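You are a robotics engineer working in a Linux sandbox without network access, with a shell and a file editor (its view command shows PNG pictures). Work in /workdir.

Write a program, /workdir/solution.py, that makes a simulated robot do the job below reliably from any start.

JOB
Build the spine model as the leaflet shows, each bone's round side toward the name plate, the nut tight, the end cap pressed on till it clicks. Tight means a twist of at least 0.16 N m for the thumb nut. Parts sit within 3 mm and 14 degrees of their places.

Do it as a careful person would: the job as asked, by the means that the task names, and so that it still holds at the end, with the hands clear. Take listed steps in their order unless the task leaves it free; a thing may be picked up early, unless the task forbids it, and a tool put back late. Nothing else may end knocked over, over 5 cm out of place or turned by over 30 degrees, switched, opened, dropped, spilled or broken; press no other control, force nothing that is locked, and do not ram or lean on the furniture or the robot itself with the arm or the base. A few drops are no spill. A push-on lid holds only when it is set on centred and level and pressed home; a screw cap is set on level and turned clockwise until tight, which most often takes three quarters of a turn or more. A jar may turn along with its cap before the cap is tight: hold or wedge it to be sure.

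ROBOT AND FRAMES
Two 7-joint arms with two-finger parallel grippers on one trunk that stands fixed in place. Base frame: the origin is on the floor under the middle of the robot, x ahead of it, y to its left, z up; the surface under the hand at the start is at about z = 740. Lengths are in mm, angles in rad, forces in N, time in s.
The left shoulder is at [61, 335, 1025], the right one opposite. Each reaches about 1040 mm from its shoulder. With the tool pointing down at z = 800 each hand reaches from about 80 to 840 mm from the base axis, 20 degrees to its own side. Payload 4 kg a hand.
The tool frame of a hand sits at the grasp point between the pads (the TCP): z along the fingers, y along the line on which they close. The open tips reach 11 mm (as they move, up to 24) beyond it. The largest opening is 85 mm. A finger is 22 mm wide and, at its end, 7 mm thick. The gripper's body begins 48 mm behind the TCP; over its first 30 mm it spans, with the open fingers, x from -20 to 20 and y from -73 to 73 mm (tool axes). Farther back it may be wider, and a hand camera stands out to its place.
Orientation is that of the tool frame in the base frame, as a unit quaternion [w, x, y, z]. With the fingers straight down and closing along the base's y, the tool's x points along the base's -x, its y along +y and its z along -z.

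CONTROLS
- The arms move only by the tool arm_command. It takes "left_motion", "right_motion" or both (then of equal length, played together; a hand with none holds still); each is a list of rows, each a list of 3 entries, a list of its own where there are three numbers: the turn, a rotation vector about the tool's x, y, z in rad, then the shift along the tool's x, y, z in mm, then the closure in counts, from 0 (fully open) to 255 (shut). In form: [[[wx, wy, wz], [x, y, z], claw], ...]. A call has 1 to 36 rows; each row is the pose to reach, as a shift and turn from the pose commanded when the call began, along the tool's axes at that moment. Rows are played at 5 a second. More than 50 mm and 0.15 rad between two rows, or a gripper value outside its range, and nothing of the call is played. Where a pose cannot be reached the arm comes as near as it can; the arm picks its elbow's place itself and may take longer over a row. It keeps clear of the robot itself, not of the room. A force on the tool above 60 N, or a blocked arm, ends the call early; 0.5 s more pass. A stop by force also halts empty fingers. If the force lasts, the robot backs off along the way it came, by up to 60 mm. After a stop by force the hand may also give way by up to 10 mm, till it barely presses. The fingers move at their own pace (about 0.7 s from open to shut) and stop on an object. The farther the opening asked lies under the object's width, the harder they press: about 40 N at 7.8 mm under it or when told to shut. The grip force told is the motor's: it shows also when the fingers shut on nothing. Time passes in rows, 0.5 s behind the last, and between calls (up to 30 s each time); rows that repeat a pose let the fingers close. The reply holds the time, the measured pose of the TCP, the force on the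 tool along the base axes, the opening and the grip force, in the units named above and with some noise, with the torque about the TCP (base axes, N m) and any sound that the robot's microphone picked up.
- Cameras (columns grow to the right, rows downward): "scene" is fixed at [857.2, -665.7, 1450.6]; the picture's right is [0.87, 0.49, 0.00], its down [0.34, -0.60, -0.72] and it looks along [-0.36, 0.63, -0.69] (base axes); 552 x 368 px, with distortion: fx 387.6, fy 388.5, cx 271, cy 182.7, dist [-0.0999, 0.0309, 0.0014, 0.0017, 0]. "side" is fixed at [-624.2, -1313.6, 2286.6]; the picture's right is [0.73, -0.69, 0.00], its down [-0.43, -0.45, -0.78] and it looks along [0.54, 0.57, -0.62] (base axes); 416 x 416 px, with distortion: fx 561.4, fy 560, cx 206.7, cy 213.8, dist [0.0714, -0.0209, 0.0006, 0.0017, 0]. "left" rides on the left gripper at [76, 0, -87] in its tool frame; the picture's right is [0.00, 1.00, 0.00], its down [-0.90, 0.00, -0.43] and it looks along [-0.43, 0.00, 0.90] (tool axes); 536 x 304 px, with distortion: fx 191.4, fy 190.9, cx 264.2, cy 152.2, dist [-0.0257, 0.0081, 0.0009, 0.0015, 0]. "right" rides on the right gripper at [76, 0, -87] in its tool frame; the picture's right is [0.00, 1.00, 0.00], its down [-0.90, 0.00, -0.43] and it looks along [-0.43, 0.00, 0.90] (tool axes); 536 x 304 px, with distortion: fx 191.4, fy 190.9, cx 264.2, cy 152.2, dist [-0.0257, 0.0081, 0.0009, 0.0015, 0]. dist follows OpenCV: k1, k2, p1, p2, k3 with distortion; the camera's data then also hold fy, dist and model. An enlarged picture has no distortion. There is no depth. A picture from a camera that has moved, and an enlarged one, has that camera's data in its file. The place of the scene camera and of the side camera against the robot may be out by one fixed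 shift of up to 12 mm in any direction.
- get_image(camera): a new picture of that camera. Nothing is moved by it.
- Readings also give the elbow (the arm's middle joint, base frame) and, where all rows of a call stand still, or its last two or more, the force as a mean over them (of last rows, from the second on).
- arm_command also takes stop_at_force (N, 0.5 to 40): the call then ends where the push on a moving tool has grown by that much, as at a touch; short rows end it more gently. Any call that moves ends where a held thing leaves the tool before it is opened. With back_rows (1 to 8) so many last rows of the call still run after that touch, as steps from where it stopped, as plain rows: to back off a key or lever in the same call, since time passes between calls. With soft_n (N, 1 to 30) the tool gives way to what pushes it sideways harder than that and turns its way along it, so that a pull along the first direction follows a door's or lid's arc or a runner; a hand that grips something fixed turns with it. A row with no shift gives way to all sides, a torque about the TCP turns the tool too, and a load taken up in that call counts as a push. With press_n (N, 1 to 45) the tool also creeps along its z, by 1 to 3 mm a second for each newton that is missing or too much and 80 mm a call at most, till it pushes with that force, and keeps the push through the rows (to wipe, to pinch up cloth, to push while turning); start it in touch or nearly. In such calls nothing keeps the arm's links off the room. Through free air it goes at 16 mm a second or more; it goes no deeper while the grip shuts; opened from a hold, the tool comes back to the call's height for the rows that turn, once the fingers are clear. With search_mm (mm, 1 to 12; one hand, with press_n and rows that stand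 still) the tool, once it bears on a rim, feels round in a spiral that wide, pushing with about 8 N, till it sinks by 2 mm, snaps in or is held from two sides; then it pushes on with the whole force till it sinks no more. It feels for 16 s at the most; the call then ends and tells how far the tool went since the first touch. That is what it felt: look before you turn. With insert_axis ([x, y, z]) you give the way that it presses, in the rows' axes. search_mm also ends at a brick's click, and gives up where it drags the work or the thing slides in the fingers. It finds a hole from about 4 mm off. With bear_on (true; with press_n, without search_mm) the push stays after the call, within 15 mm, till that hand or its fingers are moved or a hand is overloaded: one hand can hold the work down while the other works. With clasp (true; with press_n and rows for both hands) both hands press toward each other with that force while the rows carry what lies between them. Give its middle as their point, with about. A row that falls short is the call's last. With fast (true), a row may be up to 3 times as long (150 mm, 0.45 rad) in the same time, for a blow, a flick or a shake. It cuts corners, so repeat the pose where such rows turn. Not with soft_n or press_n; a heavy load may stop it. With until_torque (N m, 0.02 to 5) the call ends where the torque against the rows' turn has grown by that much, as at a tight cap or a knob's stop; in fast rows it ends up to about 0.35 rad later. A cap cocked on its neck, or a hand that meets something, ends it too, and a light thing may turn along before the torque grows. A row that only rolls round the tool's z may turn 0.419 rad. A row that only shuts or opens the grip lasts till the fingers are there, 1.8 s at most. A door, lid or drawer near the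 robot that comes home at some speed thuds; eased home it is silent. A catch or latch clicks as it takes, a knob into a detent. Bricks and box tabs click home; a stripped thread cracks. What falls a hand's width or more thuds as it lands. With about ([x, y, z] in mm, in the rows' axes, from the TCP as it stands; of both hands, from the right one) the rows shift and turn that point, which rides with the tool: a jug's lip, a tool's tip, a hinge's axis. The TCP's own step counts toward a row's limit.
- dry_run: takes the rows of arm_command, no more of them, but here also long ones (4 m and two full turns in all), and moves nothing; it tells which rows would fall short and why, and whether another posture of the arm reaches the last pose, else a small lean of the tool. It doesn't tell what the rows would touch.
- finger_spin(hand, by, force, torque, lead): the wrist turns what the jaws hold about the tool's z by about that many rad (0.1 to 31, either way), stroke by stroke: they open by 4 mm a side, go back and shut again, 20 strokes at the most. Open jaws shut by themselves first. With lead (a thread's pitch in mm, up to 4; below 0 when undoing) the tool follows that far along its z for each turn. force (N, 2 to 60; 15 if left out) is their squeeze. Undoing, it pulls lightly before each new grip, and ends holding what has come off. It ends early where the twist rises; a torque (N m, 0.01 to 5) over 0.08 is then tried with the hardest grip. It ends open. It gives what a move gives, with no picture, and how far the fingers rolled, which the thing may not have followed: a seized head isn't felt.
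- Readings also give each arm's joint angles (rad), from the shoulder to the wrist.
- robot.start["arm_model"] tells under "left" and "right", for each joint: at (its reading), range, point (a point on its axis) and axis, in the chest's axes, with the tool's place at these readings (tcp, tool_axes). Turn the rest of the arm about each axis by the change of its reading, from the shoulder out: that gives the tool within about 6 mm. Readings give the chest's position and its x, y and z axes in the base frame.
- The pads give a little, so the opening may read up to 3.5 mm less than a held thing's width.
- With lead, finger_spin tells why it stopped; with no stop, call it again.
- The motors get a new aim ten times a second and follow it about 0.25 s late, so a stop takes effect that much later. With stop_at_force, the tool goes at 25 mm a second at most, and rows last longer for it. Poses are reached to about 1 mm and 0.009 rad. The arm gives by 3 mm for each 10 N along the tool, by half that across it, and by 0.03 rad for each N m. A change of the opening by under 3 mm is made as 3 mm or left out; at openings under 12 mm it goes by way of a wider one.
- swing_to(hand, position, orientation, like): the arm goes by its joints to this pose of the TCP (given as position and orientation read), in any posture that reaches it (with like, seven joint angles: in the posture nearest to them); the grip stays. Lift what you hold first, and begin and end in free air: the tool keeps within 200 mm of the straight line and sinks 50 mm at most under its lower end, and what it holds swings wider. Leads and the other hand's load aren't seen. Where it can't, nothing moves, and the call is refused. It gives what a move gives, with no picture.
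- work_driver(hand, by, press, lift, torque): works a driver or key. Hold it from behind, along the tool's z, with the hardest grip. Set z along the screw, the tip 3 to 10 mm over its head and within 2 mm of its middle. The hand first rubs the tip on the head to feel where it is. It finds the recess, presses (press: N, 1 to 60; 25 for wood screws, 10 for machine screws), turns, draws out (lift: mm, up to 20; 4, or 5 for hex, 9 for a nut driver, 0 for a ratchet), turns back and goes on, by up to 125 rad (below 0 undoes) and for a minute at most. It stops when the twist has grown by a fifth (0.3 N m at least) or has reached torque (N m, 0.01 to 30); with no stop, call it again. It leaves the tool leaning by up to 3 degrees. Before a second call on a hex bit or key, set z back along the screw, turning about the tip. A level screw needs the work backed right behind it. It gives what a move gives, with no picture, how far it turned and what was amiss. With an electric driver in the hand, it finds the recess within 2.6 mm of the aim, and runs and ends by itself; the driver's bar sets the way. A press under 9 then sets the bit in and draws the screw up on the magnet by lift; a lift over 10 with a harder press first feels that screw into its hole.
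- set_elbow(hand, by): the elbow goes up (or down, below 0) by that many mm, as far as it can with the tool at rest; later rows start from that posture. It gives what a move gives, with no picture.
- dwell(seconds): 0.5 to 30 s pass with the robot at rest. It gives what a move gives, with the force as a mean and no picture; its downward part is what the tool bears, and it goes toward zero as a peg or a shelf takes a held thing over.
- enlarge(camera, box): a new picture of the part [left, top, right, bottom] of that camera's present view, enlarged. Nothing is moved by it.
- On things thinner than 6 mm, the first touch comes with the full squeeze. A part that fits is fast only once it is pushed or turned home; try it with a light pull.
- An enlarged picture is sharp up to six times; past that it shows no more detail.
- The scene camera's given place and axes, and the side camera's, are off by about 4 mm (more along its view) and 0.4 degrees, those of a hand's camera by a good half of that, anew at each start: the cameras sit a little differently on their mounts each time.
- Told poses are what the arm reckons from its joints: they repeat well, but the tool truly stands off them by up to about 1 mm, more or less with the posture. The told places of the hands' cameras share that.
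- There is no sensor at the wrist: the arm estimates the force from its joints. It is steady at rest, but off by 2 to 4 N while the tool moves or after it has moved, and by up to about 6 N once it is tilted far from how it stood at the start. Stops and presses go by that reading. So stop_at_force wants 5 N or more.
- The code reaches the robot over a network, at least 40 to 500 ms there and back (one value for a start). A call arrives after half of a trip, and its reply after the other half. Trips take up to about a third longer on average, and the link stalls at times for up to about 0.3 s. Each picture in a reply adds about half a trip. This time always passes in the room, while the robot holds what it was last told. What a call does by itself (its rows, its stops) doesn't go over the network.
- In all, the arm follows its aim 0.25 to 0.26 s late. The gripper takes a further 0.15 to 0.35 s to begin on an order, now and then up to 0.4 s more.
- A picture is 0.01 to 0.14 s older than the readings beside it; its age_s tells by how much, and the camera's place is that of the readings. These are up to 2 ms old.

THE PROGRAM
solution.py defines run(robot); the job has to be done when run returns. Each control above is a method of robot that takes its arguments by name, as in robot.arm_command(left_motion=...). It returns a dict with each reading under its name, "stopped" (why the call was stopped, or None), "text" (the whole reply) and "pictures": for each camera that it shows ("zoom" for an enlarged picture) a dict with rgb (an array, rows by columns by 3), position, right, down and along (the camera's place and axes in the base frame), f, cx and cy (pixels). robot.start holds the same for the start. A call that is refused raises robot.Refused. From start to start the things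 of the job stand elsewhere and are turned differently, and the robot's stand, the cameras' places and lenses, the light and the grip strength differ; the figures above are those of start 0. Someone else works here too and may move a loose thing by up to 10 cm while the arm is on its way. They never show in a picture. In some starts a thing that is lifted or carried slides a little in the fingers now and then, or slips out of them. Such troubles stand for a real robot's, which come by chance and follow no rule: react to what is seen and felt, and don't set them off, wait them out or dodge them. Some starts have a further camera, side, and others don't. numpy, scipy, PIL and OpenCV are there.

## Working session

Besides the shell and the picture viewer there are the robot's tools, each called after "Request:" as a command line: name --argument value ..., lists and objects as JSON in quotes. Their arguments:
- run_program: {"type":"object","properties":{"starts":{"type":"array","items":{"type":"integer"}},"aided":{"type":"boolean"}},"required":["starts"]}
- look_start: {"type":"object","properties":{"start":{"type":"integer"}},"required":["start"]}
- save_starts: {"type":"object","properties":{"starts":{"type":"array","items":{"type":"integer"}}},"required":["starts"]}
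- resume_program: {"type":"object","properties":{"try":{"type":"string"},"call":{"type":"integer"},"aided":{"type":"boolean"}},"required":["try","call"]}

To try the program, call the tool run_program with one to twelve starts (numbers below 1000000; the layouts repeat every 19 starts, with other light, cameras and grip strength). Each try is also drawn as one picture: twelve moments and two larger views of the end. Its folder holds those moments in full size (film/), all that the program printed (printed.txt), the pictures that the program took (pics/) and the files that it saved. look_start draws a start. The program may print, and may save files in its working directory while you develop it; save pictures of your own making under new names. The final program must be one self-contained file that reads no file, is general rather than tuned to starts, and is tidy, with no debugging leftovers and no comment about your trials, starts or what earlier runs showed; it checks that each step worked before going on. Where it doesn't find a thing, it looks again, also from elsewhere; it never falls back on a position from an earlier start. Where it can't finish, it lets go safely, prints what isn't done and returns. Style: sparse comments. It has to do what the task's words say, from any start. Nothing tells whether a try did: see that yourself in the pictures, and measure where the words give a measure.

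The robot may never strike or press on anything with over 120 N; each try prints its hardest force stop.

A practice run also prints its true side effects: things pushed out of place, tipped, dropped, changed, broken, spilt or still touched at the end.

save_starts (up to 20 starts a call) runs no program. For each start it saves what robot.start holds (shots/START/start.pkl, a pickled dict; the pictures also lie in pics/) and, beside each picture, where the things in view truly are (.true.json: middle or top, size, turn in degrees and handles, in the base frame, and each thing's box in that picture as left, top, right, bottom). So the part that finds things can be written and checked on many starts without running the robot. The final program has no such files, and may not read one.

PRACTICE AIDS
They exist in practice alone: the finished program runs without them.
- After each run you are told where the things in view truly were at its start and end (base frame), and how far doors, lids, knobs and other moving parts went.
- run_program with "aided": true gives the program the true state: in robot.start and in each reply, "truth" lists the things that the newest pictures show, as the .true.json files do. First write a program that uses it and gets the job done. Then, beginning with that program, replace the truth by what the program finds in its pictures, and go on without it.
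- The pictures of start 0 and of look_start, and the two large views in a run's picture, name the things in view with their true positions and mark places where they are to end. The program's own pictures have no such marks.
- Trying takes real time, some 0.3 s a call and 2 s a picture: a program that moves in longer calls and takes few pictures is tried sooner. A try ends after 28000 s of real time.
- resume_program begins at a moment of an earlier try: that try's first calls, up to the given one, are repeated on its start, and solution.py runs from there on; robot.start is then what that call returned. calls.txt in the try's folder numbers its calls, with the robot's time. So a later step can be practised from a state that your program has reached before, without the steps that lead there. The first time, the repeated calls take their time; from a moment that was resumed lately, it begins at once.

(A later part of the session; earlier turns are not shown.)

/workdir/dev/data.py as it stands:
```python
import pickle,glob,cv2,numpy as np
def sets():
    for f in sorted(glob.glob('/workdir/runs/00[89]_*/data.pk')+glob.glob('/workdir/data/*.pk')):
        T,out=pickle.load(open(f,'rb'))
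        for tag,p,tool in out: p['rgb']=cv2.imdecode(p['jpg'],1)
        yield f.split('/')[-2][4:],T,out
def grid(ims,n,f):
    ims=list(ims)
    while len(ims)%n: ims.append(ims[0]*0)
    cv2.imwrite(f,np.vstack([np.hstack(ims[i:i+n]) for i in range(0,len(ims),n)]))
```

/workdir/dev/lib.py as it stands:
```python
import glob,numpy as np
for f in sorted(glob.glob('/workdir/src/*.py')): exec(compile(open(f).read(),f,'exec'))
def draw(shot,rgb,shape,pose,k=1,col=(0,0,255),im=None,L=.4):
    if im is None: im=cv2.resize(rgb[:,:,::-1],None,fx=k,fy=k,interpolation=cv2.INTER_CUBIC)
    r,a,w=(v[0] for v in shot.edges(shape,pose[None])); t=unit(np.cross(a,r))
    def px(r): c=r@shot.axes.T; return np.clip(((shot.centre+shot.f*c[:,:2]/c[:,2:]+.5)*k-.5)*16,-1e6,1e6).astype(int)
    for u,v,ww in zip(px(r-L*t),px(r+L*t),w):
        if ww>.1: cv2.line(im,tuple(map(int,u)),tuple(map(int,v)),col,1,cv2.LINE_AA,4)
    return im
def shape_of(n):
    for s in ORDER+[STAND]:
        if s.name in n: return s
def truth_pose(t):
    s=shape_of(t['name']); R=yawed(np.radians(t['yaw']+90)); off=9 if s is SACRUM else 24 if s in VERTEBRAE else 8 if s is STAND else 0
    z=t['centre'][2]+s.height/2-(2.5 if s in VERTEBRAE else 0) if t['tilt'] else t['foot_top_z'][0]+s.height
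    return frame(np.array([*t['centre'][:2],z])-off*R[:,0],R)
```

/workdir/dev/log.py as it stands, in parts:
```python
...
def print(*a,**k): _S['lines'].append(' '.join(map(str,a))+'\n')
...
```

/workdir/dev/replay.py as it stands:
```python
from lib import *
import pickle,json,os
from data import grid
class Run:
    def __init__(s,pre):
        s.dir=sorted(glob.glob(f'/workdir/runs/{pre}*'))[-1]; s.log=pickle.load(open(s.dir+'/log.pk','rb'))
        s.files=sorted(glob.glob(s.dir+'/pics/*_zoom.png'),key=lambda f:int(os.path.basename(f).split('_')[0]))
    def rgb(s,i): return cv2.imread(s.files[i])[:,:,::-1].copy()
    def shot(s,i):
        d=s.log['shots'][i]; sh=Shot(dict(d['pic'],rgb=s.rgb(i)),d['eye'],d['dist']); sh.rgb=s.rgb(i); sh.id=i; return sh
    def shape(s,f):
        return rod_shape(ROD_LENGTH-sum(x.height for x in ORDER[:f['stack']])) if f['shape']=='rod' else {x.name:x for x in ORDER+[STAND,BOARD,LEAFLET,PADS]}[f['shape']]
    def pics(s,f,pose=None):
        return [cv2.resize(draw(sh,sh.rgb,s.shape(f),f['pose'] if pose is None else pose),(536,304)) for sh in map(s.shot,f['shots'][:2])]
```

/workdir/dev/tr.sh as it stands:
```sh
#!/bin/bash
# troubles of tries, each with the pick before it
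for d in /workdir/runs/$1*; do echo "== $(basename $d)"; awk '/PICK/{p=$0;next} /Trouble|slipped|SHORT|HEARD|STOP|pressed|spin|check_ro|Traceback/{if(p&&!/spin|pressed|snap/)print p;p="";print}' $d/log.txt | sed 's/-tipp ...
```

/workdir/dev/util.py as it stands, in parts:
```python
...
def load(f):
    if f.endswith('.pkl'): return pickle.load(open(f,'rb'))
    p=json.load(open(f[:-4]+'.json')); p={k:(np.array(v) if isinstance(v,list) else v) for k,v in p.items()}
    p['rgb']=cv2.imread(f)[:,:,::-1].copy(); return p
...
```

```bash
cd /workdir && sed -i 's/|SHORT|HEARD|STOP|pressed|spin|check_ro|/|HEARD.*(thud|crack)|STOP (arm|swing)|check_ro|/' dev/tr.sh; grep -A2 "\[595|346\] PICK" runs/026_start46/log.txt | cut -c1-100; grep "in_hand purple" runs/026_start47/log.txt | sed -n '1,2p;19,20p' | cut -c1-100; grep -A9 "\[671|371\] PICK" runs/026_start38/log.txt | cut -c1-250; grep -A12 "\[77|47\] PICK" runs/026_start51/log.txt | cut -c1-100; cat > /tmp/v.py <<'E'
from replay import *
np.set_printoptions(precision=2,suppress=True,linewidth=200)
r=Run('026_start46'); fs=[f for f in r.log['fits'] if f['who']=='pick' and 'purple' in f['shape']]
ims=r.pics(fs[0],fs[0]['seeds'])+r.pics(fs[-1])
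r=Run('026_start47'); fs=[f for f in r.log['fits'] if f['who']=='in_hand' and 'purple' in f['shape']]
ims+=r.pics(fs[0],fs[0]['seeds'])
r=Run('026_start38'); fs=[f for f in r.log['fits'] if f['who']=='pick' and f['score']<.3]
ims+=r.pics(fs[0],fs[0]['seeds']) if fs else []
grid(ims,2,'pics/v.png')
r=Run('026_start39')
for e in r.log['events']:
    if e[0]=='refused': k=e[2]; print(k['hand'],np.array(e[3][k['hand']+'_joint angles']),np.array(k['like']),np.array(k['position']))
for n in (38,40,46,47,51): print(n,sum(e[0]=='refused' for e in Run(f'026_start{n}').log['events']))
r=Run('026_start51')
for c in r.log['calls']:
    if 62<=c[0]<=68: print(c[0],c[1],c[3]['right_position'],c[3]['right_contact_force'],str(c[3]['stopped'])[:60])
E
dev/py /tmp/v.py; python3 -c "
import json,glob
d=json.load(open(glob.glob('shots/0/pics/*scene*.true.json')[0])); print({k:(v if k!='things' else [t for t in v if 'nut' in t['name'] or 'collar' in t['name']]) for k,v in d.items()})" | cut -c1-1200
```

```text
[595|346] PICK purple-tipped vertebra left pitch 15 w 40.4 at (683.4 293.5 761.5) lean 0 
[604|351]   pick purple 0.19/0.50 d (0.2 -0.5 0.3) (0 0 0) # 94
Trouble: the purple-tipped vertebra is not between the fingers.
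[610|385]   in_hand purple 0.10/0.48 d (0.7 0 0) (0 0 0) # 100
[610|385]   in_hand purple 0.10/0.50 d (-0.1 -0.1 -0.4) (0 -2 1) # 100
[762|499]   in_hand purple 0.47/0.68 d (0.5 0.1 -0.4) (0 0 0) # 136
[762|499]   in_hand purple 0.47/0.71 d (0.6 0.2 -1.2) (-1 0 0) # 136
[671|371] PICK disc right pitch 30 w 34.0 at (520.7 -222 753.5) lean 0 
[680|376]   pick disc 0.13/0.30 d (-5.1 2.6 0) (0 0 0) # 119
Trouble: the disc is not between the fingers.
[688|383]   <genexpr> disc 0.03/0.14 d (9.1 10.8 -0.8) (2 6 2) # 120
[688|383]   measure disc 0.02/0.14 d (0 0.1 0) (0 0 0) # 120
Trouble: the disc is not where it was seen.
[731|420] SURVEY #142 stand (551.9 16.8 763) (0.3) blu(436 169) dis(443 21) dis(537 -151) dis(454 -278) pur(637 350) thu(731 38) ste(757 -159) end(735 82)
[752|426]   <genexpr> disc 0.95/0.81 d (-0.7 -0.8 -1.4) (0 -1 0) # 142
[752|426]   measure disc 0.94/0.69 d (0 0.1 0) (0 0 1) # 142
[752|426] PICK disc right pitch 30 w 34.0 at (536.2 -152.1 753.5) lean 0 
[77|47] PICK sacrum right pitch 45 w 29.6 at (740.5 -255.8 778.7) lean 0 
[86|52]   pick sacrum 0.63/0.65 d (0.5 -0.6 0) (0 0 1) # 24
[90|54]   held 29.6 25.5
[110|64]   find_rod rod 0.51/0.59 d (1.3 0.4 -0.3) (0 0 0) # 25
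[110|65]   in_hand sacrum 0.63/0.58 d (0.3 1.4 -0.3) (0 0 -2) # 27
[110|65]   in_hand sacrum 0.64/0.67 d (0.2 2 -1.3) (-2 -4 -3) # 27
[115|68]   lowered False (-0.1 0.3 273.1) F (0.6 2.6 1.8) w 29.6 rod (552.6 -131.7)
Trouble: the sacrum did not go down the rod.
[121|74]   find_rod rod 0.49/0.57 d (0 -0.1 -0.1) (0 0 0) # 28
[121|75]   in_hand sacrum 0.62/0.59 d (0.2 1.4 -0.4) (0 0 -2) # 30
[121|75]   in_hand sacrum 0.65/0.74 d (0.2 2 -1.6) (-2 -2 -2) # 30
[140|80]   touch (0.3 -0.3 3.7) (-0.5 2.5 -0.2)
[140|80]   lowered True (0.3 -0.3 -0.3) F (-0.5 2.5 -0.2) w 29.6 rod (552.6 -131.8)
left [ 1.03  0.72 -0.14  1.8  -1.64 -0.89  0.81] [ 1.42  1.12 -0.3   1.2  -1.66 -1.02  1.07] [ 285.1  -382.63  823.63]
left [ 1.24  0.92 -0.21  1.5  -1.65 -0.95  0.93] [ 1.42  1.12 -0.3   1.2  -1.66 -1.02  1.07] [ 285.1  -382.63  823.63]
left [ 1.24  0.92 -0.21  1.5  -1.65 -0.95  0.93] [ 1.33  1.02 -0.25  1.35 -1.65 -0.98  1.  ] [ 353.43 -326.46  845.41]
left [ 1.28  0.97 -0.23  1.42 -1.65 -0.96  0.97] [ 1.33  1.02 -0.25  1.35 -1.65 -0.98  1.  ] [ 353.43 -326.46  845.41]
left [ 1.    0.67  0.26  1.44 -1.51  0.33  2.13] [ 0.98  0.47 -0.    1.36 -2.06 -0.55  2.02] [ 583.03 -199.78 1174.21]
38 2
40 3
46 0
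47 1
51 4
63 arm_command [604.1, -254.6, 1103.0] [0.1, 2.3, -2.9] None
66 arm_command [557.5, -177.7, 1102.5] [-0.2, 2.1, -1.7] None
67 arm_command [557.9, -177.4, 1093.9] [-1.1, 2.9, -2.5] None
68 arm_command [557.7, -177.3, 1090.4] [0.6, 2.6, 1.8] stopped in row 5 (right hand): the force on the tool changed
{'time_s': 0.0, 'things': [{'name': 'steel collar', 'centre': [756.0, -161.0, 753.0], 'size': [22.0, 22.0, 9.0], 'yaw': -145.0, 'tilt': 0, 'foot_top_z': [749.0, 758.0], 'box': [344, 253, 354, 263]}, {'name': 'thumb nut', 'centre': [731.0, 39.0, 755.0], 'size': [30.0, 30.0, 13.0], 'yaw': 15.0, 'tilt': 0, 'foot_top_z': [749.0, 762.0], 'box': [363, 190, 375, 201]}]}
```

View /workdir/pics/v.png

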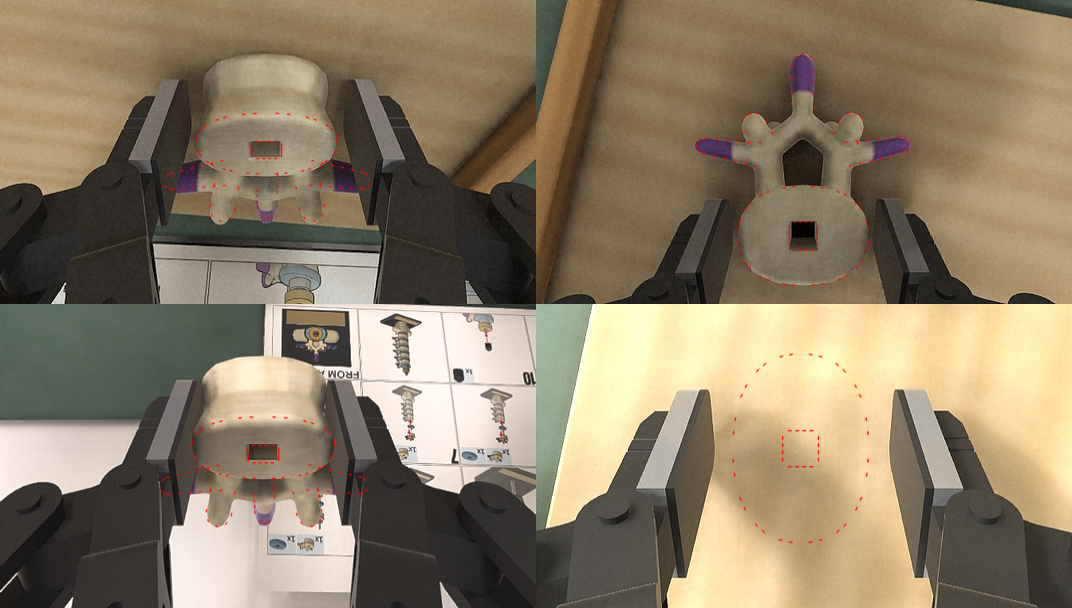

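```bash
cd /workdir && grep -n finger_spin runs/026_start51/calls.txt; cat > solution.py <<'E'
import numpy as np
def run(robot):
    s=robot.start; h='left' if abs(s['left_position'][0]-552)<5 else 'right'
    print(h,s['text'].split('\n')[0][:300],s[h+'_grip_width'])
    def mv(a,claw,n=3,**k):
        r=robot.arm_command(**{h+'_motion':[[[0,0,a],[0,0,0],claw]]*n},**k); return r
    def row(r): return (round(r[h+'_joint angles'][6],3),r[h+'_wrist_torque'][2])
    print('open',row(mv(0,s and 140,4)))
    r=mv(0,255,8); print('shut',row(r),r[h+'_grip_width'],r[h+'_gripper_force'])
    print('tighten',[row(mv(.012,255)) for i in range(8)])
    print('undo',[row(mv(-.025,255)) for i in range(16)])
    print('tighten',[row(mv(.03,255)) for i in range(16)])
    print('open',row(mv(0,0,6)))
E
```

```text
504:504 944.3 s finger_spin
506:506 1005.7 s finger_spin
508:508 1075.9 s finger_spin
```

```bash
cd /workdir; ls; wc -l src/*.py; cat solution.py | tail -50
```

```text
bak
dev
pics
runs
shots
solution.py
src
start0
  112 src/a_geom.py
  143 src/b_see.py
  193 src/c_shapes.py
  215 src/d_arm.py
  132 src/e_plan.py
  158 src/f_scene.py
  168 src/g_grip.py
  343 src/h_job.py
 1464 total
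import numpy as np
def run(robot):
    s=robot.start; h='left' if abs(s['left_position'][0]-552)<5 else 'right'
    print(h,s['text'].split('\n')[0][:300],s[h+'_grip_width'])
    def mv(a,claw,n=3,**k):
        r=robot.arm_command(**{h+'_motion':[[[0,0,a],[0,0,0],claw]]*n},**k); return r
    def row(r): return (round(r[h+'_joint angles'][6],3),r[h+'_wrist_torque'][2])
    print('open',row(mv(0,s and 140,4)))
    r=mv(0,255,8); print('shut',row(r),r[h+'_grip_width'],r[h+'_gripper_force'])
    print('tighten',[row(mv(.012,255)) for i in range(8)])
    print('undo',[row(mv(-.025,255)) for i in range(16)])
    print('tighten',[row(mv(.03,255)) for i in range(16)])
    print('open',row(mv(0,0,6)))
```

```bash
cd /workdir; cat src/a_geom.py src/d_arm.py
```

```text
"""Builds the spine model: threads the bones and discs on the rod, then collar, nut and cap."""
from collections import namedtuple

import cv2
import numpy as np
from scipy.spatial.transform import Rotation

UP = np.array([0.0, 0.0, 1.0])
TABLE_Z = 740.0


class Trouble(Exception):
    """A step that did not work out."""


class Refusal(Trouble):
    """A call that the robot did not carry out."""


# ---------------------------------------------------------------- geometry

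def rot(v):
    return Rotation.from_rotvec(v).as_matrix()


def rotvec(R):
    return Rotation.from_matrix(R).as_rotvec()


def yawed(a):
    return rot([0.0, 0.0, a])


def yaw_of(T):
    return np.arctan2(T[1, 0], T[0, 0])


def lean_of(T):
    return np.arccos(np.clip(T[2, 2], -1, 1))


def wrap(a):
    return (a + np.pi) % (2 * np.pi) - np.pi


def norm(v):
    return np.linalg.norm(v, axis=-1)


def unit(v):
    return v / np.maximum(norm(v), 1e-9)[..., None]


def frame(p=(0, 0, 0), R=np.eye(3)):
    T = np.eye(4)
    T[:3, :3], T[:3, 3] = R, p
    return T


def turns(count):
    return np.array([frame(R=yawed(2 * np.pi * k / count)) for k in range(count)])


def inv(T):
    return np.linalg.inv(T)


def apply(T, P):
    return np.asarray(P, float) @ T[:3, :3].T + T[:3, 3]


def shifted(T, d):
    return frame(T[:3, 3] + d, T[:3, :3])


def levelled(R, up=UP):
    """These axes tipped by the shortest way till their direction up points up."""
    up = R[:3, :3] @ up
    return rot(unit(np.cross(up, UP)) * np.arccos(np.clip(up[2], -1, 1))) @ R[:3, :3]


def apart(A, B):
    return norm(A[:3, 3] - B[:3, 3]), norm(rotvec(A[:3, :3] @ B[:3, :3].T))


def slant(azimuth, tilt):
    """Tool axes that point down, leaning by tilt toward the azimuth, with the camera on top."""
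    return yawed(azimuth) @ rot([0.0, -tilt, 0.0]) @ np.diag([1.0, -1.0, -1.0])


def plumb(T):
    return slant(yaw_of(T), 0)


def prism(T, half, top, rounding=0.0):
    """An upright obstacle with a rounded rectangle as its footprint."""
    return [T[0, 3], T[1, 3], yaw_of(T), half[0], half[1], rounding, top]


def gaps(centres, radii, prisms):
    """For sets of spheres, each sphere's distance to the nearest prism."""
    x, y, yaw, hx, hy, rounding, top = np.asarray(prisms, np.float32).T
    c = centres.astype(np.float32)[..., None]
    dx, dy = c[..., 0, :] - x, c[..., 1, :] - y
    u = np.abs(dx * np.cos(yaw) + dy * np.sin(yaw)) - hx
    v = np.abs(dy * np.cos(yaw) - dx * np.sin(yaw)) - hy
    side = np.hypot(np.maximum(u, 0), np.maximum(v, 0)) + np.minimum(np.maximum(u, v), 0) - rounding
    over = c[..., 2, :] - top
    d = np.hypot(np.maximum(side, 0), np.maximum(over, 0)) + np.minimum(np.maximum(side, over), 0)
    return d.min(-1) - radii


# ---------------------------------------------------------------- arms

OPEN = 85.0
CAMERA_AT = np.array([76.0, 0.0, -87.0])
CAMERA_AXES = np.array([[0, 1, 0], [-0.9026, 0, -0.4305], [-0.4305, 0, 0.9026]])
HAND_BODY = np.array([[0, -20, -70, 23], [0, 20, -70, 23], [-43, 0, -95, 19], [-43, 0, -113, 19],
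                      [82, 0, -100, 20], [55, 0, -115, 12], [0, 0, -125, 42], [58, -28, -155, 26],
                      [58, 28, -155, 26], [0, 0, -170, 45], [0, 0, -215, 46], [0, 0, -260, 50]], float)


def tip_reach(width):
    """How far the finger tips stand beyond the TCP at this opening."""
    return np.sqrt(57.15 ** 2 - (width / 2 - 5) ** 2) - 32.4


def claw_for(width):
    return int(np.interp(width, [0, 11, 25.1, 45.2, 65.4, OPEN], [255, 220, 180, 120, 60, 0]))


def hand_spheres(width):
    tip, w = tip_reach(width), width / 2
    finger = [[x, w + 3.5, tip - 3.5, 3.6] for x in (-7.5, 0, 7.5)]
    finger += [[x, w + 6, tip - z, 6.2] for x in (-5, 5) for z in (13, 26)] + [[0, w + 4, tip - 19, 8]]
    links = [[x, y, z, 12] for x in (-8, 8) for y, z in ((w + 14, tip - 46), (w / 2 + 37, tip / 2 - 60), (62, -66))]
    mirror = [1, -1, 1, 1]
    return np.vstack([finger, np.multiply(finger, mirror), links, np.multiply(links, mirror), HAND_BODY])


class Link:
    """The robot with its newest readings."""

    def __init__(self, robot):
        self.robot, self.now, self.heard = robot, robot.start, ""

    def call(self, name, **args):
        try:
            self.now = getattr(self.robot, name)(**args)
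        except self.robot.Refused as why:
            raise Refusal(f"{name} was refused: {why}") from None
        self.heard += str(self.now.get("heard", ""))
        return self.now


class Arm:
    def __init__(self, link, name):
        self.link, self.name, self.side = link, name, 1 if name == "left" else -1
        model, chest = link.now["arm_model"][name], np.array(link.now["chest position"])
        self.zero, (self.low, self.high) = np.array(model["at"]), np.array(model["range"]).T
        self.points, self.axes = np.array(model["point"]) + chest, unit(np.array(model["axis"]))
        self.tool = frame(model["tcp"] + chest, rot(rotvec(np.array(model["tool_axes"]).T)))
        self.cross = [np.cross(np.eye(3), a) for a in self.axes]
        self.aim, self.claw, self.resting = self.pose, 0, self.joints
        self.lens = link.now["pictures"][name]
        self.mount_error = np.zeros(3)
        self.load = np.zeros((0, 4))

    def read(self, what):
        return np.array(self.link.now[f"{self.name}_{what}"], float)

    @property
    def pose(self):
        return frame(self.read("position"), Rotation.from_quat(np.roll(self.read("orientation"), -1)).as_matrix())

    @property
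    def joints(self):
        return self.read("joint angles")

    @property
    def width(self):
        return float(self.read("grip_width"))

    @property
    def hand(self):
        return np.vstack([hand_spheres(self.width), self.load])

    def chain(self, q):
        """Tool place, tool axes, joint points and joint axes for a batch of postures."""
        turn = np.atleast_2d(q) - self.zero
        n = len(turn)
        R, t = np.tile(np.eye(3), (n, 1, 1)), np.zeros((n, 3))
        points, axes = np.empty((n, 7, 3)), np.empty((n, 7, 3))
        for j, K in enumerate(self.cross):
            points[:, j], axes[:, j] = R @ self.points[j] + t, R @ self.axes[j]
            a = turn[:, j, None, None]
            R = R @ (np.eye(3) + np.sin(a) * K + (1 - np.cos(a)) * (K @ K))
            t = points[:, j] - R @ self.points[j]
        return R @ self.tool[:3, 3] + t, R @ self.tool[:3, :3], points, axes

    def solve(self, T, q, rounds):
        """Postures near q that reach the poses T, and whether they do."""
        for _ in range(rounds):
            p, R, points, axes = self.chain(q)
            miss = np.hstack([(T[..., :3, 3] - p) / 300, rotvec(T[..., :3, :3] @ R.transpose(0, 2, 1))])
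            J = np.concatenate([np.cross(axes, p[:, None] - points) / 300, axes], 2)
            step = (J @ np.linalg.solve(J.transpose(0, 2, 1) @ J + 1e-3 * np.eye(6), miss[..., None]))[..., 0]
            q = q + step / np.maximum(1, np.abs(step).max(1) / 0.5)[:, None]
        return q, norm(miss) < 0.004

    def postures(self, T):
        """For each pose, postures with several elbow places and both wrist flips."""
        wrist = T[:, :3, 3] - 310 * T[:, :3, 2] - self.points[1]
        toward = -self.side * np.arctan2(wrist[:, 1], wrist[:, 0])
        seeds = [np.stack(np.broadcast_arrays(toward + 0.8 * swivel, 0.6, swivel, 1.5, 0, 1.0, 0), 1)
                 for swivel in (-1.3, -0.7, -0.2, 0.4)] + [np.tile(self.joints, (len(T), 1))]
        index = np.tile(np.arange(len(T)), len(seeds))
        q, _ = self.solve(T[index], np.vstack(seeds), 18)
        flipped = (q + [0, 0, 0, 0, np.pi, 0, np.pi]) * [1, 1, 1, 1, 1, -1, 1]
        index = np.tile(index, 2)
        q, reached = self.solve(T[index], wrap(np.vstack([q, flipped])), 3)
        keep = reached & (self.slack(q) > 0)
        return index[keep], q[keep]

    def slack(self, q):
        """How far postures stay from the joints' ends and from a stretched elbow."""
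        return np.minimum(q - self.low - [0, 0, 0, 0.2, 0, 0, 0], self.high - q).min(-1) - 0.08

    def spheres(self, q, hand):
        p, R, points, _ = self.chain(q)
        shoulder, elbow, wrist = points[:, 1:2], points[:, 3:4], points[:, 5:6]
        upper = shoulder + np.array([0.4, 0.7, 1.0])[:, None] * (elbow - shoulder)
        fore = elbow + np.linspace(0.125, 1, 8)[:, None] * (wrist - elbow)
        centres = np.concatenate([hand[:, :3] @ R.transpose(0, 2, 1) + p[:, None], upper, fore], 1)
        return centres, np.concatenate([hand[:, 3], [55, 55, 65, 60], np.full(6, 50), [58]])

    def move(self, T, step=45.0, rest=0, **options):
        """Goes straight to the pose T. Tells why it was stopped, if it was."""
        change = inv(self.aim) @ T
        shift, turn = change[:3, 3], rotvec(change[:3, :3])
        n = int(np.clip(np.ceil(max(norm(shift) / step, norm(turn) / 0.12)), 1, 36 - rest))
        rows = [[(turn * i / n).tolist(), (shift * i / n).tolist(), self.claw] for i in range(1, n + 1)]
        stopped = self.link.call("arm_command", **{f"{self.name}_motion": rows + rows[-1:] * rest}, **options)["stopped"]
        distance, angle = apart(self.pose, T)
        self.aim = self.pose if stopped or distance > 2.0 or angle > 0.025 else T
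        return stopped

    def go(self, T, step=45.0):
        """A straight move that has to arrive."""
        for _ in range(3):
            stopped = self.move(T, step)
            if stopped:
                raise Trouble(f"the {self.name} hand was stopped ({stopped})")
            if self.aim is T:
                return
        raise Trouble(f"the {self.name} hand cannot get there")

    def feel(self, T, force, slow):
        """Goes toward T until it touches something, the last mm slowly. Tells whether it did."""
        way = T[:3, 3] - self.aim[:3, 3]
        if norm(way) > slow + 3 and self.move(shifted(T, -slow * unit(way)), 8, stop_at_force=force):
            return True
        return bool(self.move(T, 1.5, stop_at_force=force))

    def press(self, force):
        rows = [[[0, 0, 0], [0, 0, 0], self.claw]] * 10
        self.link.call("arm_command", **{f"{self.name}_motion": rows}, press_n=force,
                       insert_axis=(-self.pose[2, :3]).tolist())

    def spin(self, by, torque):
        stopped = self.link.call("finger_spin", hand=self.name, by=by, lead=1.0, torque=torque)["stopped"]
        self.aim, self.claw = self.pose, claw_for(self.width)
        return stopped

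    def holds(self, width):
        return -4.5 < self.width - width < 3 and self.read("gripper_force") > 5

    def swing(self, q, T=None, halvings=3):
        """Goes to the posture q; with a load, the robot may take that only in shorter legs."""
        if T is None:
            p, R, _, _ = self.chain(q)
            T = frame(p[0], R[0])
        quaternion = np.roll(Rotation.from_matrix(T[:3, :3]).as_quat(), 1)
        try:
            reply = self.link.call("swing_to", hand=self.name, position=T[:3, 3].tolist(),
                                   orientation=quaternion.tolist(), like=q.tolist())
        except Refusal:
            if not halvings:
                raise
            self.swing((self.joints + q) / 2, None, halvings - 1)
            return self.swing(q, T, halvings - 1)
        arrived = not reply["stopped"] and apart(self.pose, T)[0] < 3
        self.aim = T if arrived else self.pose
        if not arrived:
            raise Trouble(f"the {self.name} arm did not arrive ({reply['stopped']})")

    def set_width(self, width):
        if claw_for(width) != self.claw:
            self.claw = claw_for(width)
            self.move(self.aim, rest=2)

    def look(self, point, span):
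        """An enlarged picture that shows about span mm around the point."""
        x, y, z = CAMERA_AXES @ (apply(inv(self.pose), point) - CAMERA_AT)
        size, f = np.array(self.lens["rgb"].shape[1::-1]), self.lens["f"]
        half = size / np.clip(size[1] * z / (f * span), 1.2, 6) / 2
        middle = np.clip([self.lens["cx"] + f * x / z, self.lens["cy"] + f * y / z], half, size - half)
        box = np.r_[middle - half, middle + half].tolist()
        picture = self.link.robot.enlarge(camera=self.name, box=box)["pictures"]["zoom"]
        tool_axes = np.array([picture[k] for k in ("right", "down", "along")]).T @ CAMERA_AXES
        return Shot(picture, self.pose[:3, 3] + tool_axes @ (CAMERA_AT + self.mount_error), z)

    def looks(self, poses, point, span):
        shots = []
        for pose in poses:
            self.go(pose)
            shots.append(self.look(point, span))
        return shots

    def calibrate(self):
        """Finds how far the camera sits off its told place, from how it sees its own open fingers."""
        if not self.mount_error.any():
            pads = fit([self.look(apply(self.pose, [0, 0, -8]), 85)], PADS, self.pose, [2.5] * 3 + [0.003] * 3)
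            if pads.score > 0.5:
                self.mount_error = -apply(inv(self.pose), pads.pose[:3, 3])
```

```bash
cd /workdir; cat src/h_job.py
```

```text
# ---------------------------------------------------------------- the job

SURVEY_Z, TOUCH, TWIST, PATIENCE = 1105.0, 7.0, 0.25, 30
DOWNWARD = slant(np.pi, 0)


class Job:
    def __init__(self, robot):
        self.link = Link(robot)
        self.arms = [Arm(self.link, name) for name in ("left", "right")]
        self.planner, self.scene = Planner(self.arms), Scene()
        self.chooser = Chooser(self.planner, self.scene)
        self.held, self.surveys, self.misses = None, 0, 0
        self.knows_table, self.knows_rod = False, True
        self.tight = self.clicked = False

    @property
    def holding(self):
        return self.held is not None and self.held.arm.holds(self.held.grip.width)

    def travel(self, arm, posture, T):
        self.rest(self.planner.other(arm))
        self.planner.travel(arm, posture, T, self.scene.prisms())

    def rest(self, arm):
        if np.abs(arm.joints - arm.resting).max() > 0.05:
            self.planner.travel(arm, arm.resting, None, self.scene.prisms())

    def enter(self, options, width):
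        """Of the options (arm, ways, their costs), goes to the start of the best way."""
        found = []
        for arm, ways, extras in options:
            costs, postures = self.planner.reach(arm, ways, self.scene.prisms(), [hand_spheres(width)] * len(ways[0]))
            found += [(cost, arm, way, posture) for cost, way, posture in zip(costs + extras, ways, postures)]
        cost, arm, way, posture = min(found, key=lambda option: option[0])
        if not np.isfinite(cost):
            raise Trouble("the place is out of reach")
        self.travel(arm, posture, way[0])
        arm.set_width(width)
        arm.go(way[0])
        return arm, way

    def survey(self):
        """Looks over the whole table with both hands, each time from somewhat other places."""
        wide, near = [], []
        shift = RANDOM.uniform([-80, -70, 0], [0, 70, 0]) * (self.surveys > 0)
        self.surveys += 1
        for arm, y in zip(self.arms, (190, -320)):
            for x in (615, 400):
                self.enter([(arm, [[frame(shift + [x, y, SURVEY_Z], DOWNWARD)]], 0)], OPEN)
                arm.calibrate()
                wide.append(arm.look([680, 0.8 * y, TABLE_Z], 520))
                near += [arm.look([x + dx, y + dy, TABLE_Z], 240) for dx in (-65, 120) for dy in (-150, 150)]
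            self.enter([(arm, [[frame([330, 340 * arm.side, SURVEY_Z], DOWNWARD)]], 0)], OPEN)
            arm.resting = arm.joints
        self.scene.find_stand(wide, near)
        self.scene.find_parts(near)
        self.knows_table = True

    def inspect(self, plan):
        arm, thing = plan.arm, plan.thing
        views, posture, width = self.chooser.viewing(plan)
        self.travel(arm, posture, views[0])
        arm.set_width(width)
        return self.scene.measure(thing, arm.looks(views, thing.middle, 2 * thing.shape.radius + 45))

    def fetch(self, shape):
        things = [thing for thing in self.scene.loose if thing.shape is shape]
        if not things:
            self.knows_table = self.knows_rod = False
            raise Trouble(f"the {shape.name} is not to be seen")
        thing, patience = min(things, key=lambda thing: thing.failures), 3
        try:
            plan = self.chooser.choose(things, self.arms, roughly=True)
            thing = plan.thing
            if not self.inspect(plan):
                patience = 1
                raise Trouble(f"the {shape.name} is not where it was seen")
            self.pick(self.chooser.choose([thing], self.arms))
        except Trouble:
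            thing.failures += 1
            if thing.failures >= patience:
                self.scene.mirages.append(thing)
                self.knows_table = False
            raise

    def pick(self, plan):
        arm, thing, grip = plan.arm, plan.thing, plan.grip
        shape, T = thing.shape, thing.pose @ grip.tool
        arm.set_width(grip.width + PLAY)
        self.travel(arm, plan.posture, above(T))
        try:
            arm.feel(T, TOUCH + 1, 10)
            if apart(arm.pose, T)[0] > 2.5:
                raise Trouble(f"the fingers met something beside the {shape.name}")
            seen = fit([arm.look(thing.middle, 2 * shape.radius + 25)], shape, thing.pose, [2, 2, 0.5, 0, 0, 0.04])
            if seen.score < 0.2 or apart(seen.pose, thing.pose)[0] > 4:
                raise Trouble(f"the {shape.name} is not between the fingers")
            arm.set_width(grip.width - SQUEEZE)
            if not arm.holds(grip.width):
                raise Trouble(f"the fingers did not close properly on the {shape.name}")
        except Trouble:
            arm.set_width(grip.width + PLAY)
            arm.go(above(T))
            raise
        self.held, self.misses = plan, 0
        self.scene.loose = [other for other in self.scene.loose if other is not thing]
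        arm.load = np.c_[apply(inv(grip.tool), shape.balls[:, :3]), shape.balls[:, 3]]
        arm.go(above(T), 25)

    def let_go(self):
        arm, grip = self.held.arm, self.held.grip
        self.held, arm.load = None, arm.load[:0]
        arm.set_width(grip.width + PLAY)

    def lay_down(self):
        _, arm, thing, grip, _, aside = self.held
        pose, posture = self.chooser.laying_place(arm, thing, grip, aside)
        T = pose @ grip.tool
        self.travel(arm, posture, above(T))
        arm.feel(shifted(T, -3 * UP), TOUCH, 13)
        thing.pose = pose
        self.scene.loose.append(thing)
        self.let_go()
        arm.go(above(T))

    def find_rod(self, arm, views):
        scene = self.scene
        if self.tight:
            mark, pose = NUT, shifted(scene.stand, scene.stack_height * UP)
        else:
            mark, pose = rod_shape(ROD_LENGTH - scene.stack_height), scene.tip
        rod = fit(arm.looks(views, pose[:3, 3] - 10 * UP, 70), mark, pose, [2.5, 2.5, 0.6, 0, 0, 0])
        if rod.score < 0.22:
            self.knows_table = False
            raise Trouble("the rod is not where it was seen")
        scene.stand = shifted(scene.stand, (rod.pose - pose)[:3, 3] * [1, 1, 0])

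    def in_hand(self, arm, shape, tool):
        """The grip as it really is."""
        pose = arm.pose @ inv(tool)
        shots = [arm.look(apply(pose, shape.middle), 2 * shape.radius + 25)]
        firm = fit(shots, shape, pose, [1.5, 1.5, 0.5, 0, 0, 0.05 * (shape.turns < 3)])
        free = fit(shots, shape, pose, [3, 3, 2, 0.12, 0.12, 0.08 * (shape.turns < 3)])
        found = free if free.snug > firm.snug + 0.08 else firm
        if found.score < 0.2:
            raise Trouble(f"the {shape.name} does not sit in the fingers as it should")
        return inv(found.pose) @ arm.pose

    def lower(self, arm, seated, drop):
        """Slides the part down the rod; drop is how far over its seat it meets the tip."""
        def height():
            return arm.pose[2, 3] - seated[2, 3]

        arm.move(shifted(seated, (drop + 4) * UP))
        if drop > 25:
            arm.move(shifted(seated, (drop - 10) * UP), 2, stop_at_force=TOUCH - 1)
            if height() > drop - 4:
                return False
        for wiggle in (0, 0, 0.05, -0.05):
            aim = frame(seated[:3, 3], yawed(wiggle) @ seated[:3, :3])
            if wiggle:
                arm.move(shifted(aim, (height() + 3) * UP))
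            if self.holding:
                arm.feel(shifted(aim, -4 * UP), TOUCH + 60 * abs(wiggle), 11)
            if height() < 4 or not self.holding:
                break
        return height() < 4 and self.holding

    def withdraw(self, arm, over):
        """Draws the part up off the rod again. Tells whether it came free."""
        for _ in range(3):
            if self.holding and arm.pose[2, 3] < over[2, 3] - 6:
                arm.move(over, 8, stop_at_force=TOUCH + 2)
        return self.holding and arm.pose[2, 3] > over[2, 3] - 6

    def mount(self):
        _, arm, thing, grip, _, _ = self.held
        shape, scene = thing.shape, self.scene
        self.misses += 1
        cost, way, posture = self.chooser.threading(arm, thing, grip)
        if not np.isfinite(cost):
            raise Trouble(f"the {shape.name} cannot go on the rod as it is held")
        self.travel(arm, posture, way[0])
        self.find_rod(arm, way[:2])
        seat = frame(scene.seat(shape)[:3, 3], (way[4] @ inv(grip.tool))[:3, :3])
        seated, drop = seat @ self.in_hand(arm, shape, grip.tool), scene.drop(shape)
        over = shifted(seated, (drop + 12) * UP)
        arm.go(over)
        self.link.heard = ""
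        felt = self.lower(arm, seated, drop)
        if not felt and self.withdraw(arm, over):
            raise Trouble(f"the {shape.name} did not go down the rod")
        self.let_go()
        arm.move(arm.aim @ frame([0, 0, -55]))
        if not felt:
            self.knows_table = self.knows_rod = False
            raise Trouble(f"the {shape.name} was lost at the rod")
        seen = fit([arm.look(apply(seat, shape.middle), 2 * shape.radius + 35)], shape, seat, [1, 1, 1, 0, 0, 0.04])
        if seen.score < 0.25 or apart(seen.pose, seat)[0] > 3:
            self.knows_rod = False
            raise Trouble(f"the {shape.name} is not to be seen in its place")
        scene.stack.append(shape)

    def check_rod(self):
        """Looks whether the next part is on the rod after all, and takes it again if it hangs there."""
        scene = self.scene
        shape = ORDER[len(scene.stack)]
        seat, drop = scene.seat(shape), scene.drop(shape)
        perches = [seat, shifted(seat, max(0, drop - THREAD_LENGTH) * UP), shifted(seat, drop * UP)]
        for perch in perches[:3 if drop > THREAD_LENGTH + 3 else 1]:
            ways = [[frame(perch[:3, 3], slant(k * np.pi / 6 + turn, 0.9)) @ frame([-15, 0, -100]) for turn in (0, 0.4)]
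                    for k in range(12)]
            arm, way = self.enter([(arm, ways, 0) for arm in self.arms], OPEN)
            shots = arm.looks(way, apply(perch, shape.middle), 2 * shape.radius + 55)
            seeds = perch @ turns(shape.turns if perch is seat else 36)
            seen = fit(shots, shape, seeds, [2, 2, 2.5, 0.02, 0.02, 0.05])
            if seen.score > SURE and apart(seen.pose, seat)[0] < 4:
                scene.stack.append(shape)
                break
            if seen.score > SURE:
                self.pick(self.chooser.choose([Thing(shape, seen.pose)], self.arms))
                break
        self.knows_rod = True

    def doubt_top(self):
        self.scene.stack.pop()
        self.knows_table = self.knows_rod = False

    def tighten(self):
        scene, options = self.scene, []
        home = shifted(scene.stand, scene.stack_height * UP)
        centre = home[:3, 3] + (tip_reach(NUT.holds[0].width) - NUT.height - 1) * UP
        for arm in self.arms:
            back = unit((arm.points[1] - centre) * [1, 1, 0])
            ways = [[frame(centre + d, turn[:3, :3] @ DOWNWARD) for d in (55 * back + 30 * UP, 20 * back + 22 * UP, 0)]
                    for turn in turns(12)]
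            options.append((arm, ways, 0))
        arm, way = self.enter(options, OPEN)

        def measure(poses):
            shots = []
            for pose in poses:
                arm.go(frame(pose[:3, 3], plumb(arm.aim)))
                if pose is not way[1]:
                    shots.append(arm.look(home[:3, 3], 60))
            nut = fit(shots, NUT, [home, scene.seat(NUT)], [2, 2, 2, 0, 0, 0])
            if nut.score < SURE:
                self.doubt_top()
                raise Trouble("the thumb nut is not to be seen on the rod")
            return nut.pose[:3, 3]

        centre[:2] = measure(way)[:2]
        stopped = None
        for _ in range(5):
            arm.go(frame(centre, plumb(arm.aim)))
            stopped = arm.spin(4 * np.pi, TWIST)
            if stopped:
                break
        arm.set_width(OPEN)
        gap = measure(way[::-1])[2] - home[2, 3]
        if "twist" not in str(stopped) or gap > 2.5:
            raise Trouble("the thumb nut is not tight yet")
        self.tight = True

    def press_cap(self):
        top = self.scene.seat(CAP)[:3, 3]
        leans = np.repeat([0, 0.1, 0.2, 0.3], 12)
        poses = [frame(top, slant(k * np.pi / 6, lean)) @ frame([0, 0, -tip_reach(0)]) for k, lean in enumerate(leans)]
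        ways = [[shifted(T, 20 * UP), shifted(T, 6 * UP)] for T in poses]
        arm, way = self.enter([(arm, ways, 15 * leans) for arm in self.arms], 0)
        try:
            if not arm.move(shifted(way[1], -10 * UP), 2, stop_at_force=TOUCH - 1):
                self.doubt_top()
                raise Trouble("the end cap is not to be felt")
            for force in (15, 25, 35, 45, None):
                if force:
                    arm.press(force)
                else:
                    arm.move(shifted(arm.aim, -3 * UP), 1)
                if "snap" in self.link.heard or "click" in self.link.heard:
                    self.clicked = True
                    return
            raise Trouble("the end cap did not click")
        finally:
            arm.aim = arm.pose
            arm.go(way[0])

    def step(self):
        stack = self.scene.stack
        if self.held and not self.holding:
            print(f"The {self.held.thing.shape.name} slipped out of the fingers.")
            self.knows_table = False
            self.knows_rod &= norm((self.held.arm.pose - self.scene.stand)[:2, 3]) > 60
            self.let_go()
        elif self.held and self.held.aside is None and self.knows_table and self.misses < 3:
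            self.mount()
        elif self.held:
            self.lay_down()
        elif not self.knows_table:
            self.survey()
        elif not self.knows_rod:
            self.check_rod()
        elif NUT in stack and not self.tight:
            self.tighten()
        elif CAP in stack:
            self.press_cap()
        else:
            self.fetch(ORDER[len(stack)])

    def build(self):
        for arm in self.arms:
            arm.move(shifted(arm.pose, max(0, SURVEY_Z - arm.pose[2, 3]) * UP))
            arm.resting = arm.joints
        steps, reached = 0, 0
        while not self.clicked and steps < PATIENCE:
            steps += 1
            try:
                self.step()
            except Trouble as why:
                print(f"Trouble: {why}.")
                self.planner.whim = min(self.planner.whim + 0.7, 3)
            if len(self.scene.stack) > reached:
                steps, reached, self.planner.whim = 0, len(self.scene.stack), 0

    def finish(self):
        for action in (lambda: self.held and self.lay_down(), *(lambda a=arm: self.rest(a) for arm in self.arms)):
            try:
                action()
            except Trouble as why:
                print(f"Trouble: {why}.")
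        left = [shape.name for shape in ORDER[len(self.scene.stack):]]
        if left:
            print("Not on the rod:", ", ".join(left))
        if not self.tight:
            print("The thumb nut is not tight.")
        print("The spine model is built." if self.clicked else "The end cap has not clicked.")


def run(robot):
    job = Job(robot)
    job.build()
    job.finish()
```

Request:
resume_program --try "026_start51" --call 508

```text
start 51: the program ran to its end; ended at 1120 s after 43 calls; force stops 0; side effects: none; picture: runs/027_start51/film.png
truly, at the start (base frame, mm): sacrum middle [740.0, -256.0, 780.0], turned 114.0 degrees; spinal disc middle [416.0, -139.0, 744.0], turned 123.0 degrees; red-tipped vertebra middle [639.0, 59.0, 764.0], turned -86.0 degrees; spinal disc middle [495.0, -350.0, 753.0], turned -97.0 degrees; yellow-tipped vertebra middle [754.0, -415.0, 764.0], turned -125.0 degrees; spinal disc middle [458.0, -468.0, 753.0], turned 20.0 degrees; green-tipped vertebra middle [485.0, 149.0, 764.0], turned 169.0 degrees; spinal disc middle [605.0, -262.0, 753.0], turned 103.0 degrees; blue-tipped vertebra middle [455.0, 19.0, 762.0], turned -101.0 degrees; spinal disc middle [565.0, -350.0, 753.0], turned -81.0 degrees; purple-tipped vertebra middle [738.0, 64.0, 764.0], turned 177.0 degrees; spinal disc middle [524.0, -451.0, 753.0], turned -5.0 degrees; steel collar middle [659.0, -254.0, 753.0], turned -97.0 degrees; thumb nut middle [757.0, -139.0, 755.0], turned -30.0 degrees; end cap middle [759.0, -90.0, 757.0], turned -141.0 degrees; spine stand middle [560.0, -133.0, 892.0], turned -90.0 degrees
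truly, at the end (base frame, mm): sacrum middle [558.0, -131.0, 794.0], turned -91.0 degrees; spinal disc middle [550.0, -131.0, 827.0], turned 89.0 degrees; red-tipped vertebra middle [574.0, -132.0, 847.0], turned -93.0 degrees; spinal disc middle [551.0, -131.0, 861.0], turned -92.0 degrees; yellow-tipped vertebra middle [574.0, -132.0, 881.0], turned -92.0 degrees; spinal disc middle [551.0, -131.0, 997.0], turned -93.0 degrees; green-tipped vertebra middle [574.0, -131.0, 915.0], turned -91.0 degrees; spinal disc middle [551.0, -131.0, 895.0], turned 89.0 degrees; blue-tipped vertebra middle [574.0, -132.0, 949.0], turned -92.0 degrees; spinal disc middle [551.0, -131.0, 963.0], turned -92.0 degrees; purple-tipped vertebra middle [574.0, -132.0, 982.0], turned -92.0 degrees; spinal disc middle [551.0, -131.0, 929.0], turned 89.0 degrees; steel collar middle [551.0, -131.0, 1006.0], turned -75.0 degrees; thumb nut middle [551.0, -131.0, 1019.0], turned -177.0 degrees; end cap middle [759.0, -90.0, 757.0], turned -141.0 degrees; spine stand middle [559.0, -131.0, 892.0], turned -91.0 degrees
right t: 1057.3 41.6
open (-3.063, -0.04)
shut (-3.063, 0.0) 27.6 25.9
tighten [(-3.06, 0.02), (-3.061, 0.14), (-3.056, 0.07), (-3.06, 0.12), (-3.06, 0.1), (-3.056, 0.13), (-3.06, 0.12), (-3.06, 0.15)]
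undo [(-3.044, 0.09), (-3.03, 0.07), (-3.007, 0.0), (-2.998, 0.0), (-2.971, -0.04), (-2.948, 0.08), (-2.927, 0.01), (-2.902, -0.02), (-2.878, -0.12), (-2.859, -0.08), (-2.834, -0.05), (-2.81, -0.08), (-2.789, -0.02), (-2.766, 0.03), (-2.74, -0.01), (-2.719, 0.02)]
tighten [(-2.74, 0.01), (-2.766, 0.13), (-2.793, 0.02), (-2.817, -0.01), (-2.85, 0.02), (-2.88, -0.03), (-2.909, -0.16), (-2.934, -0.16), (-2.965, -0.09), (-2.99, -0.04), (-3.019, -0.03), (-3.049, 0.0), (-3.056, 0.07), (-3.056, 0.09), (-3.061, -0.05), (-3.065, 0.01)]
open (-3.068, 0.0)
```

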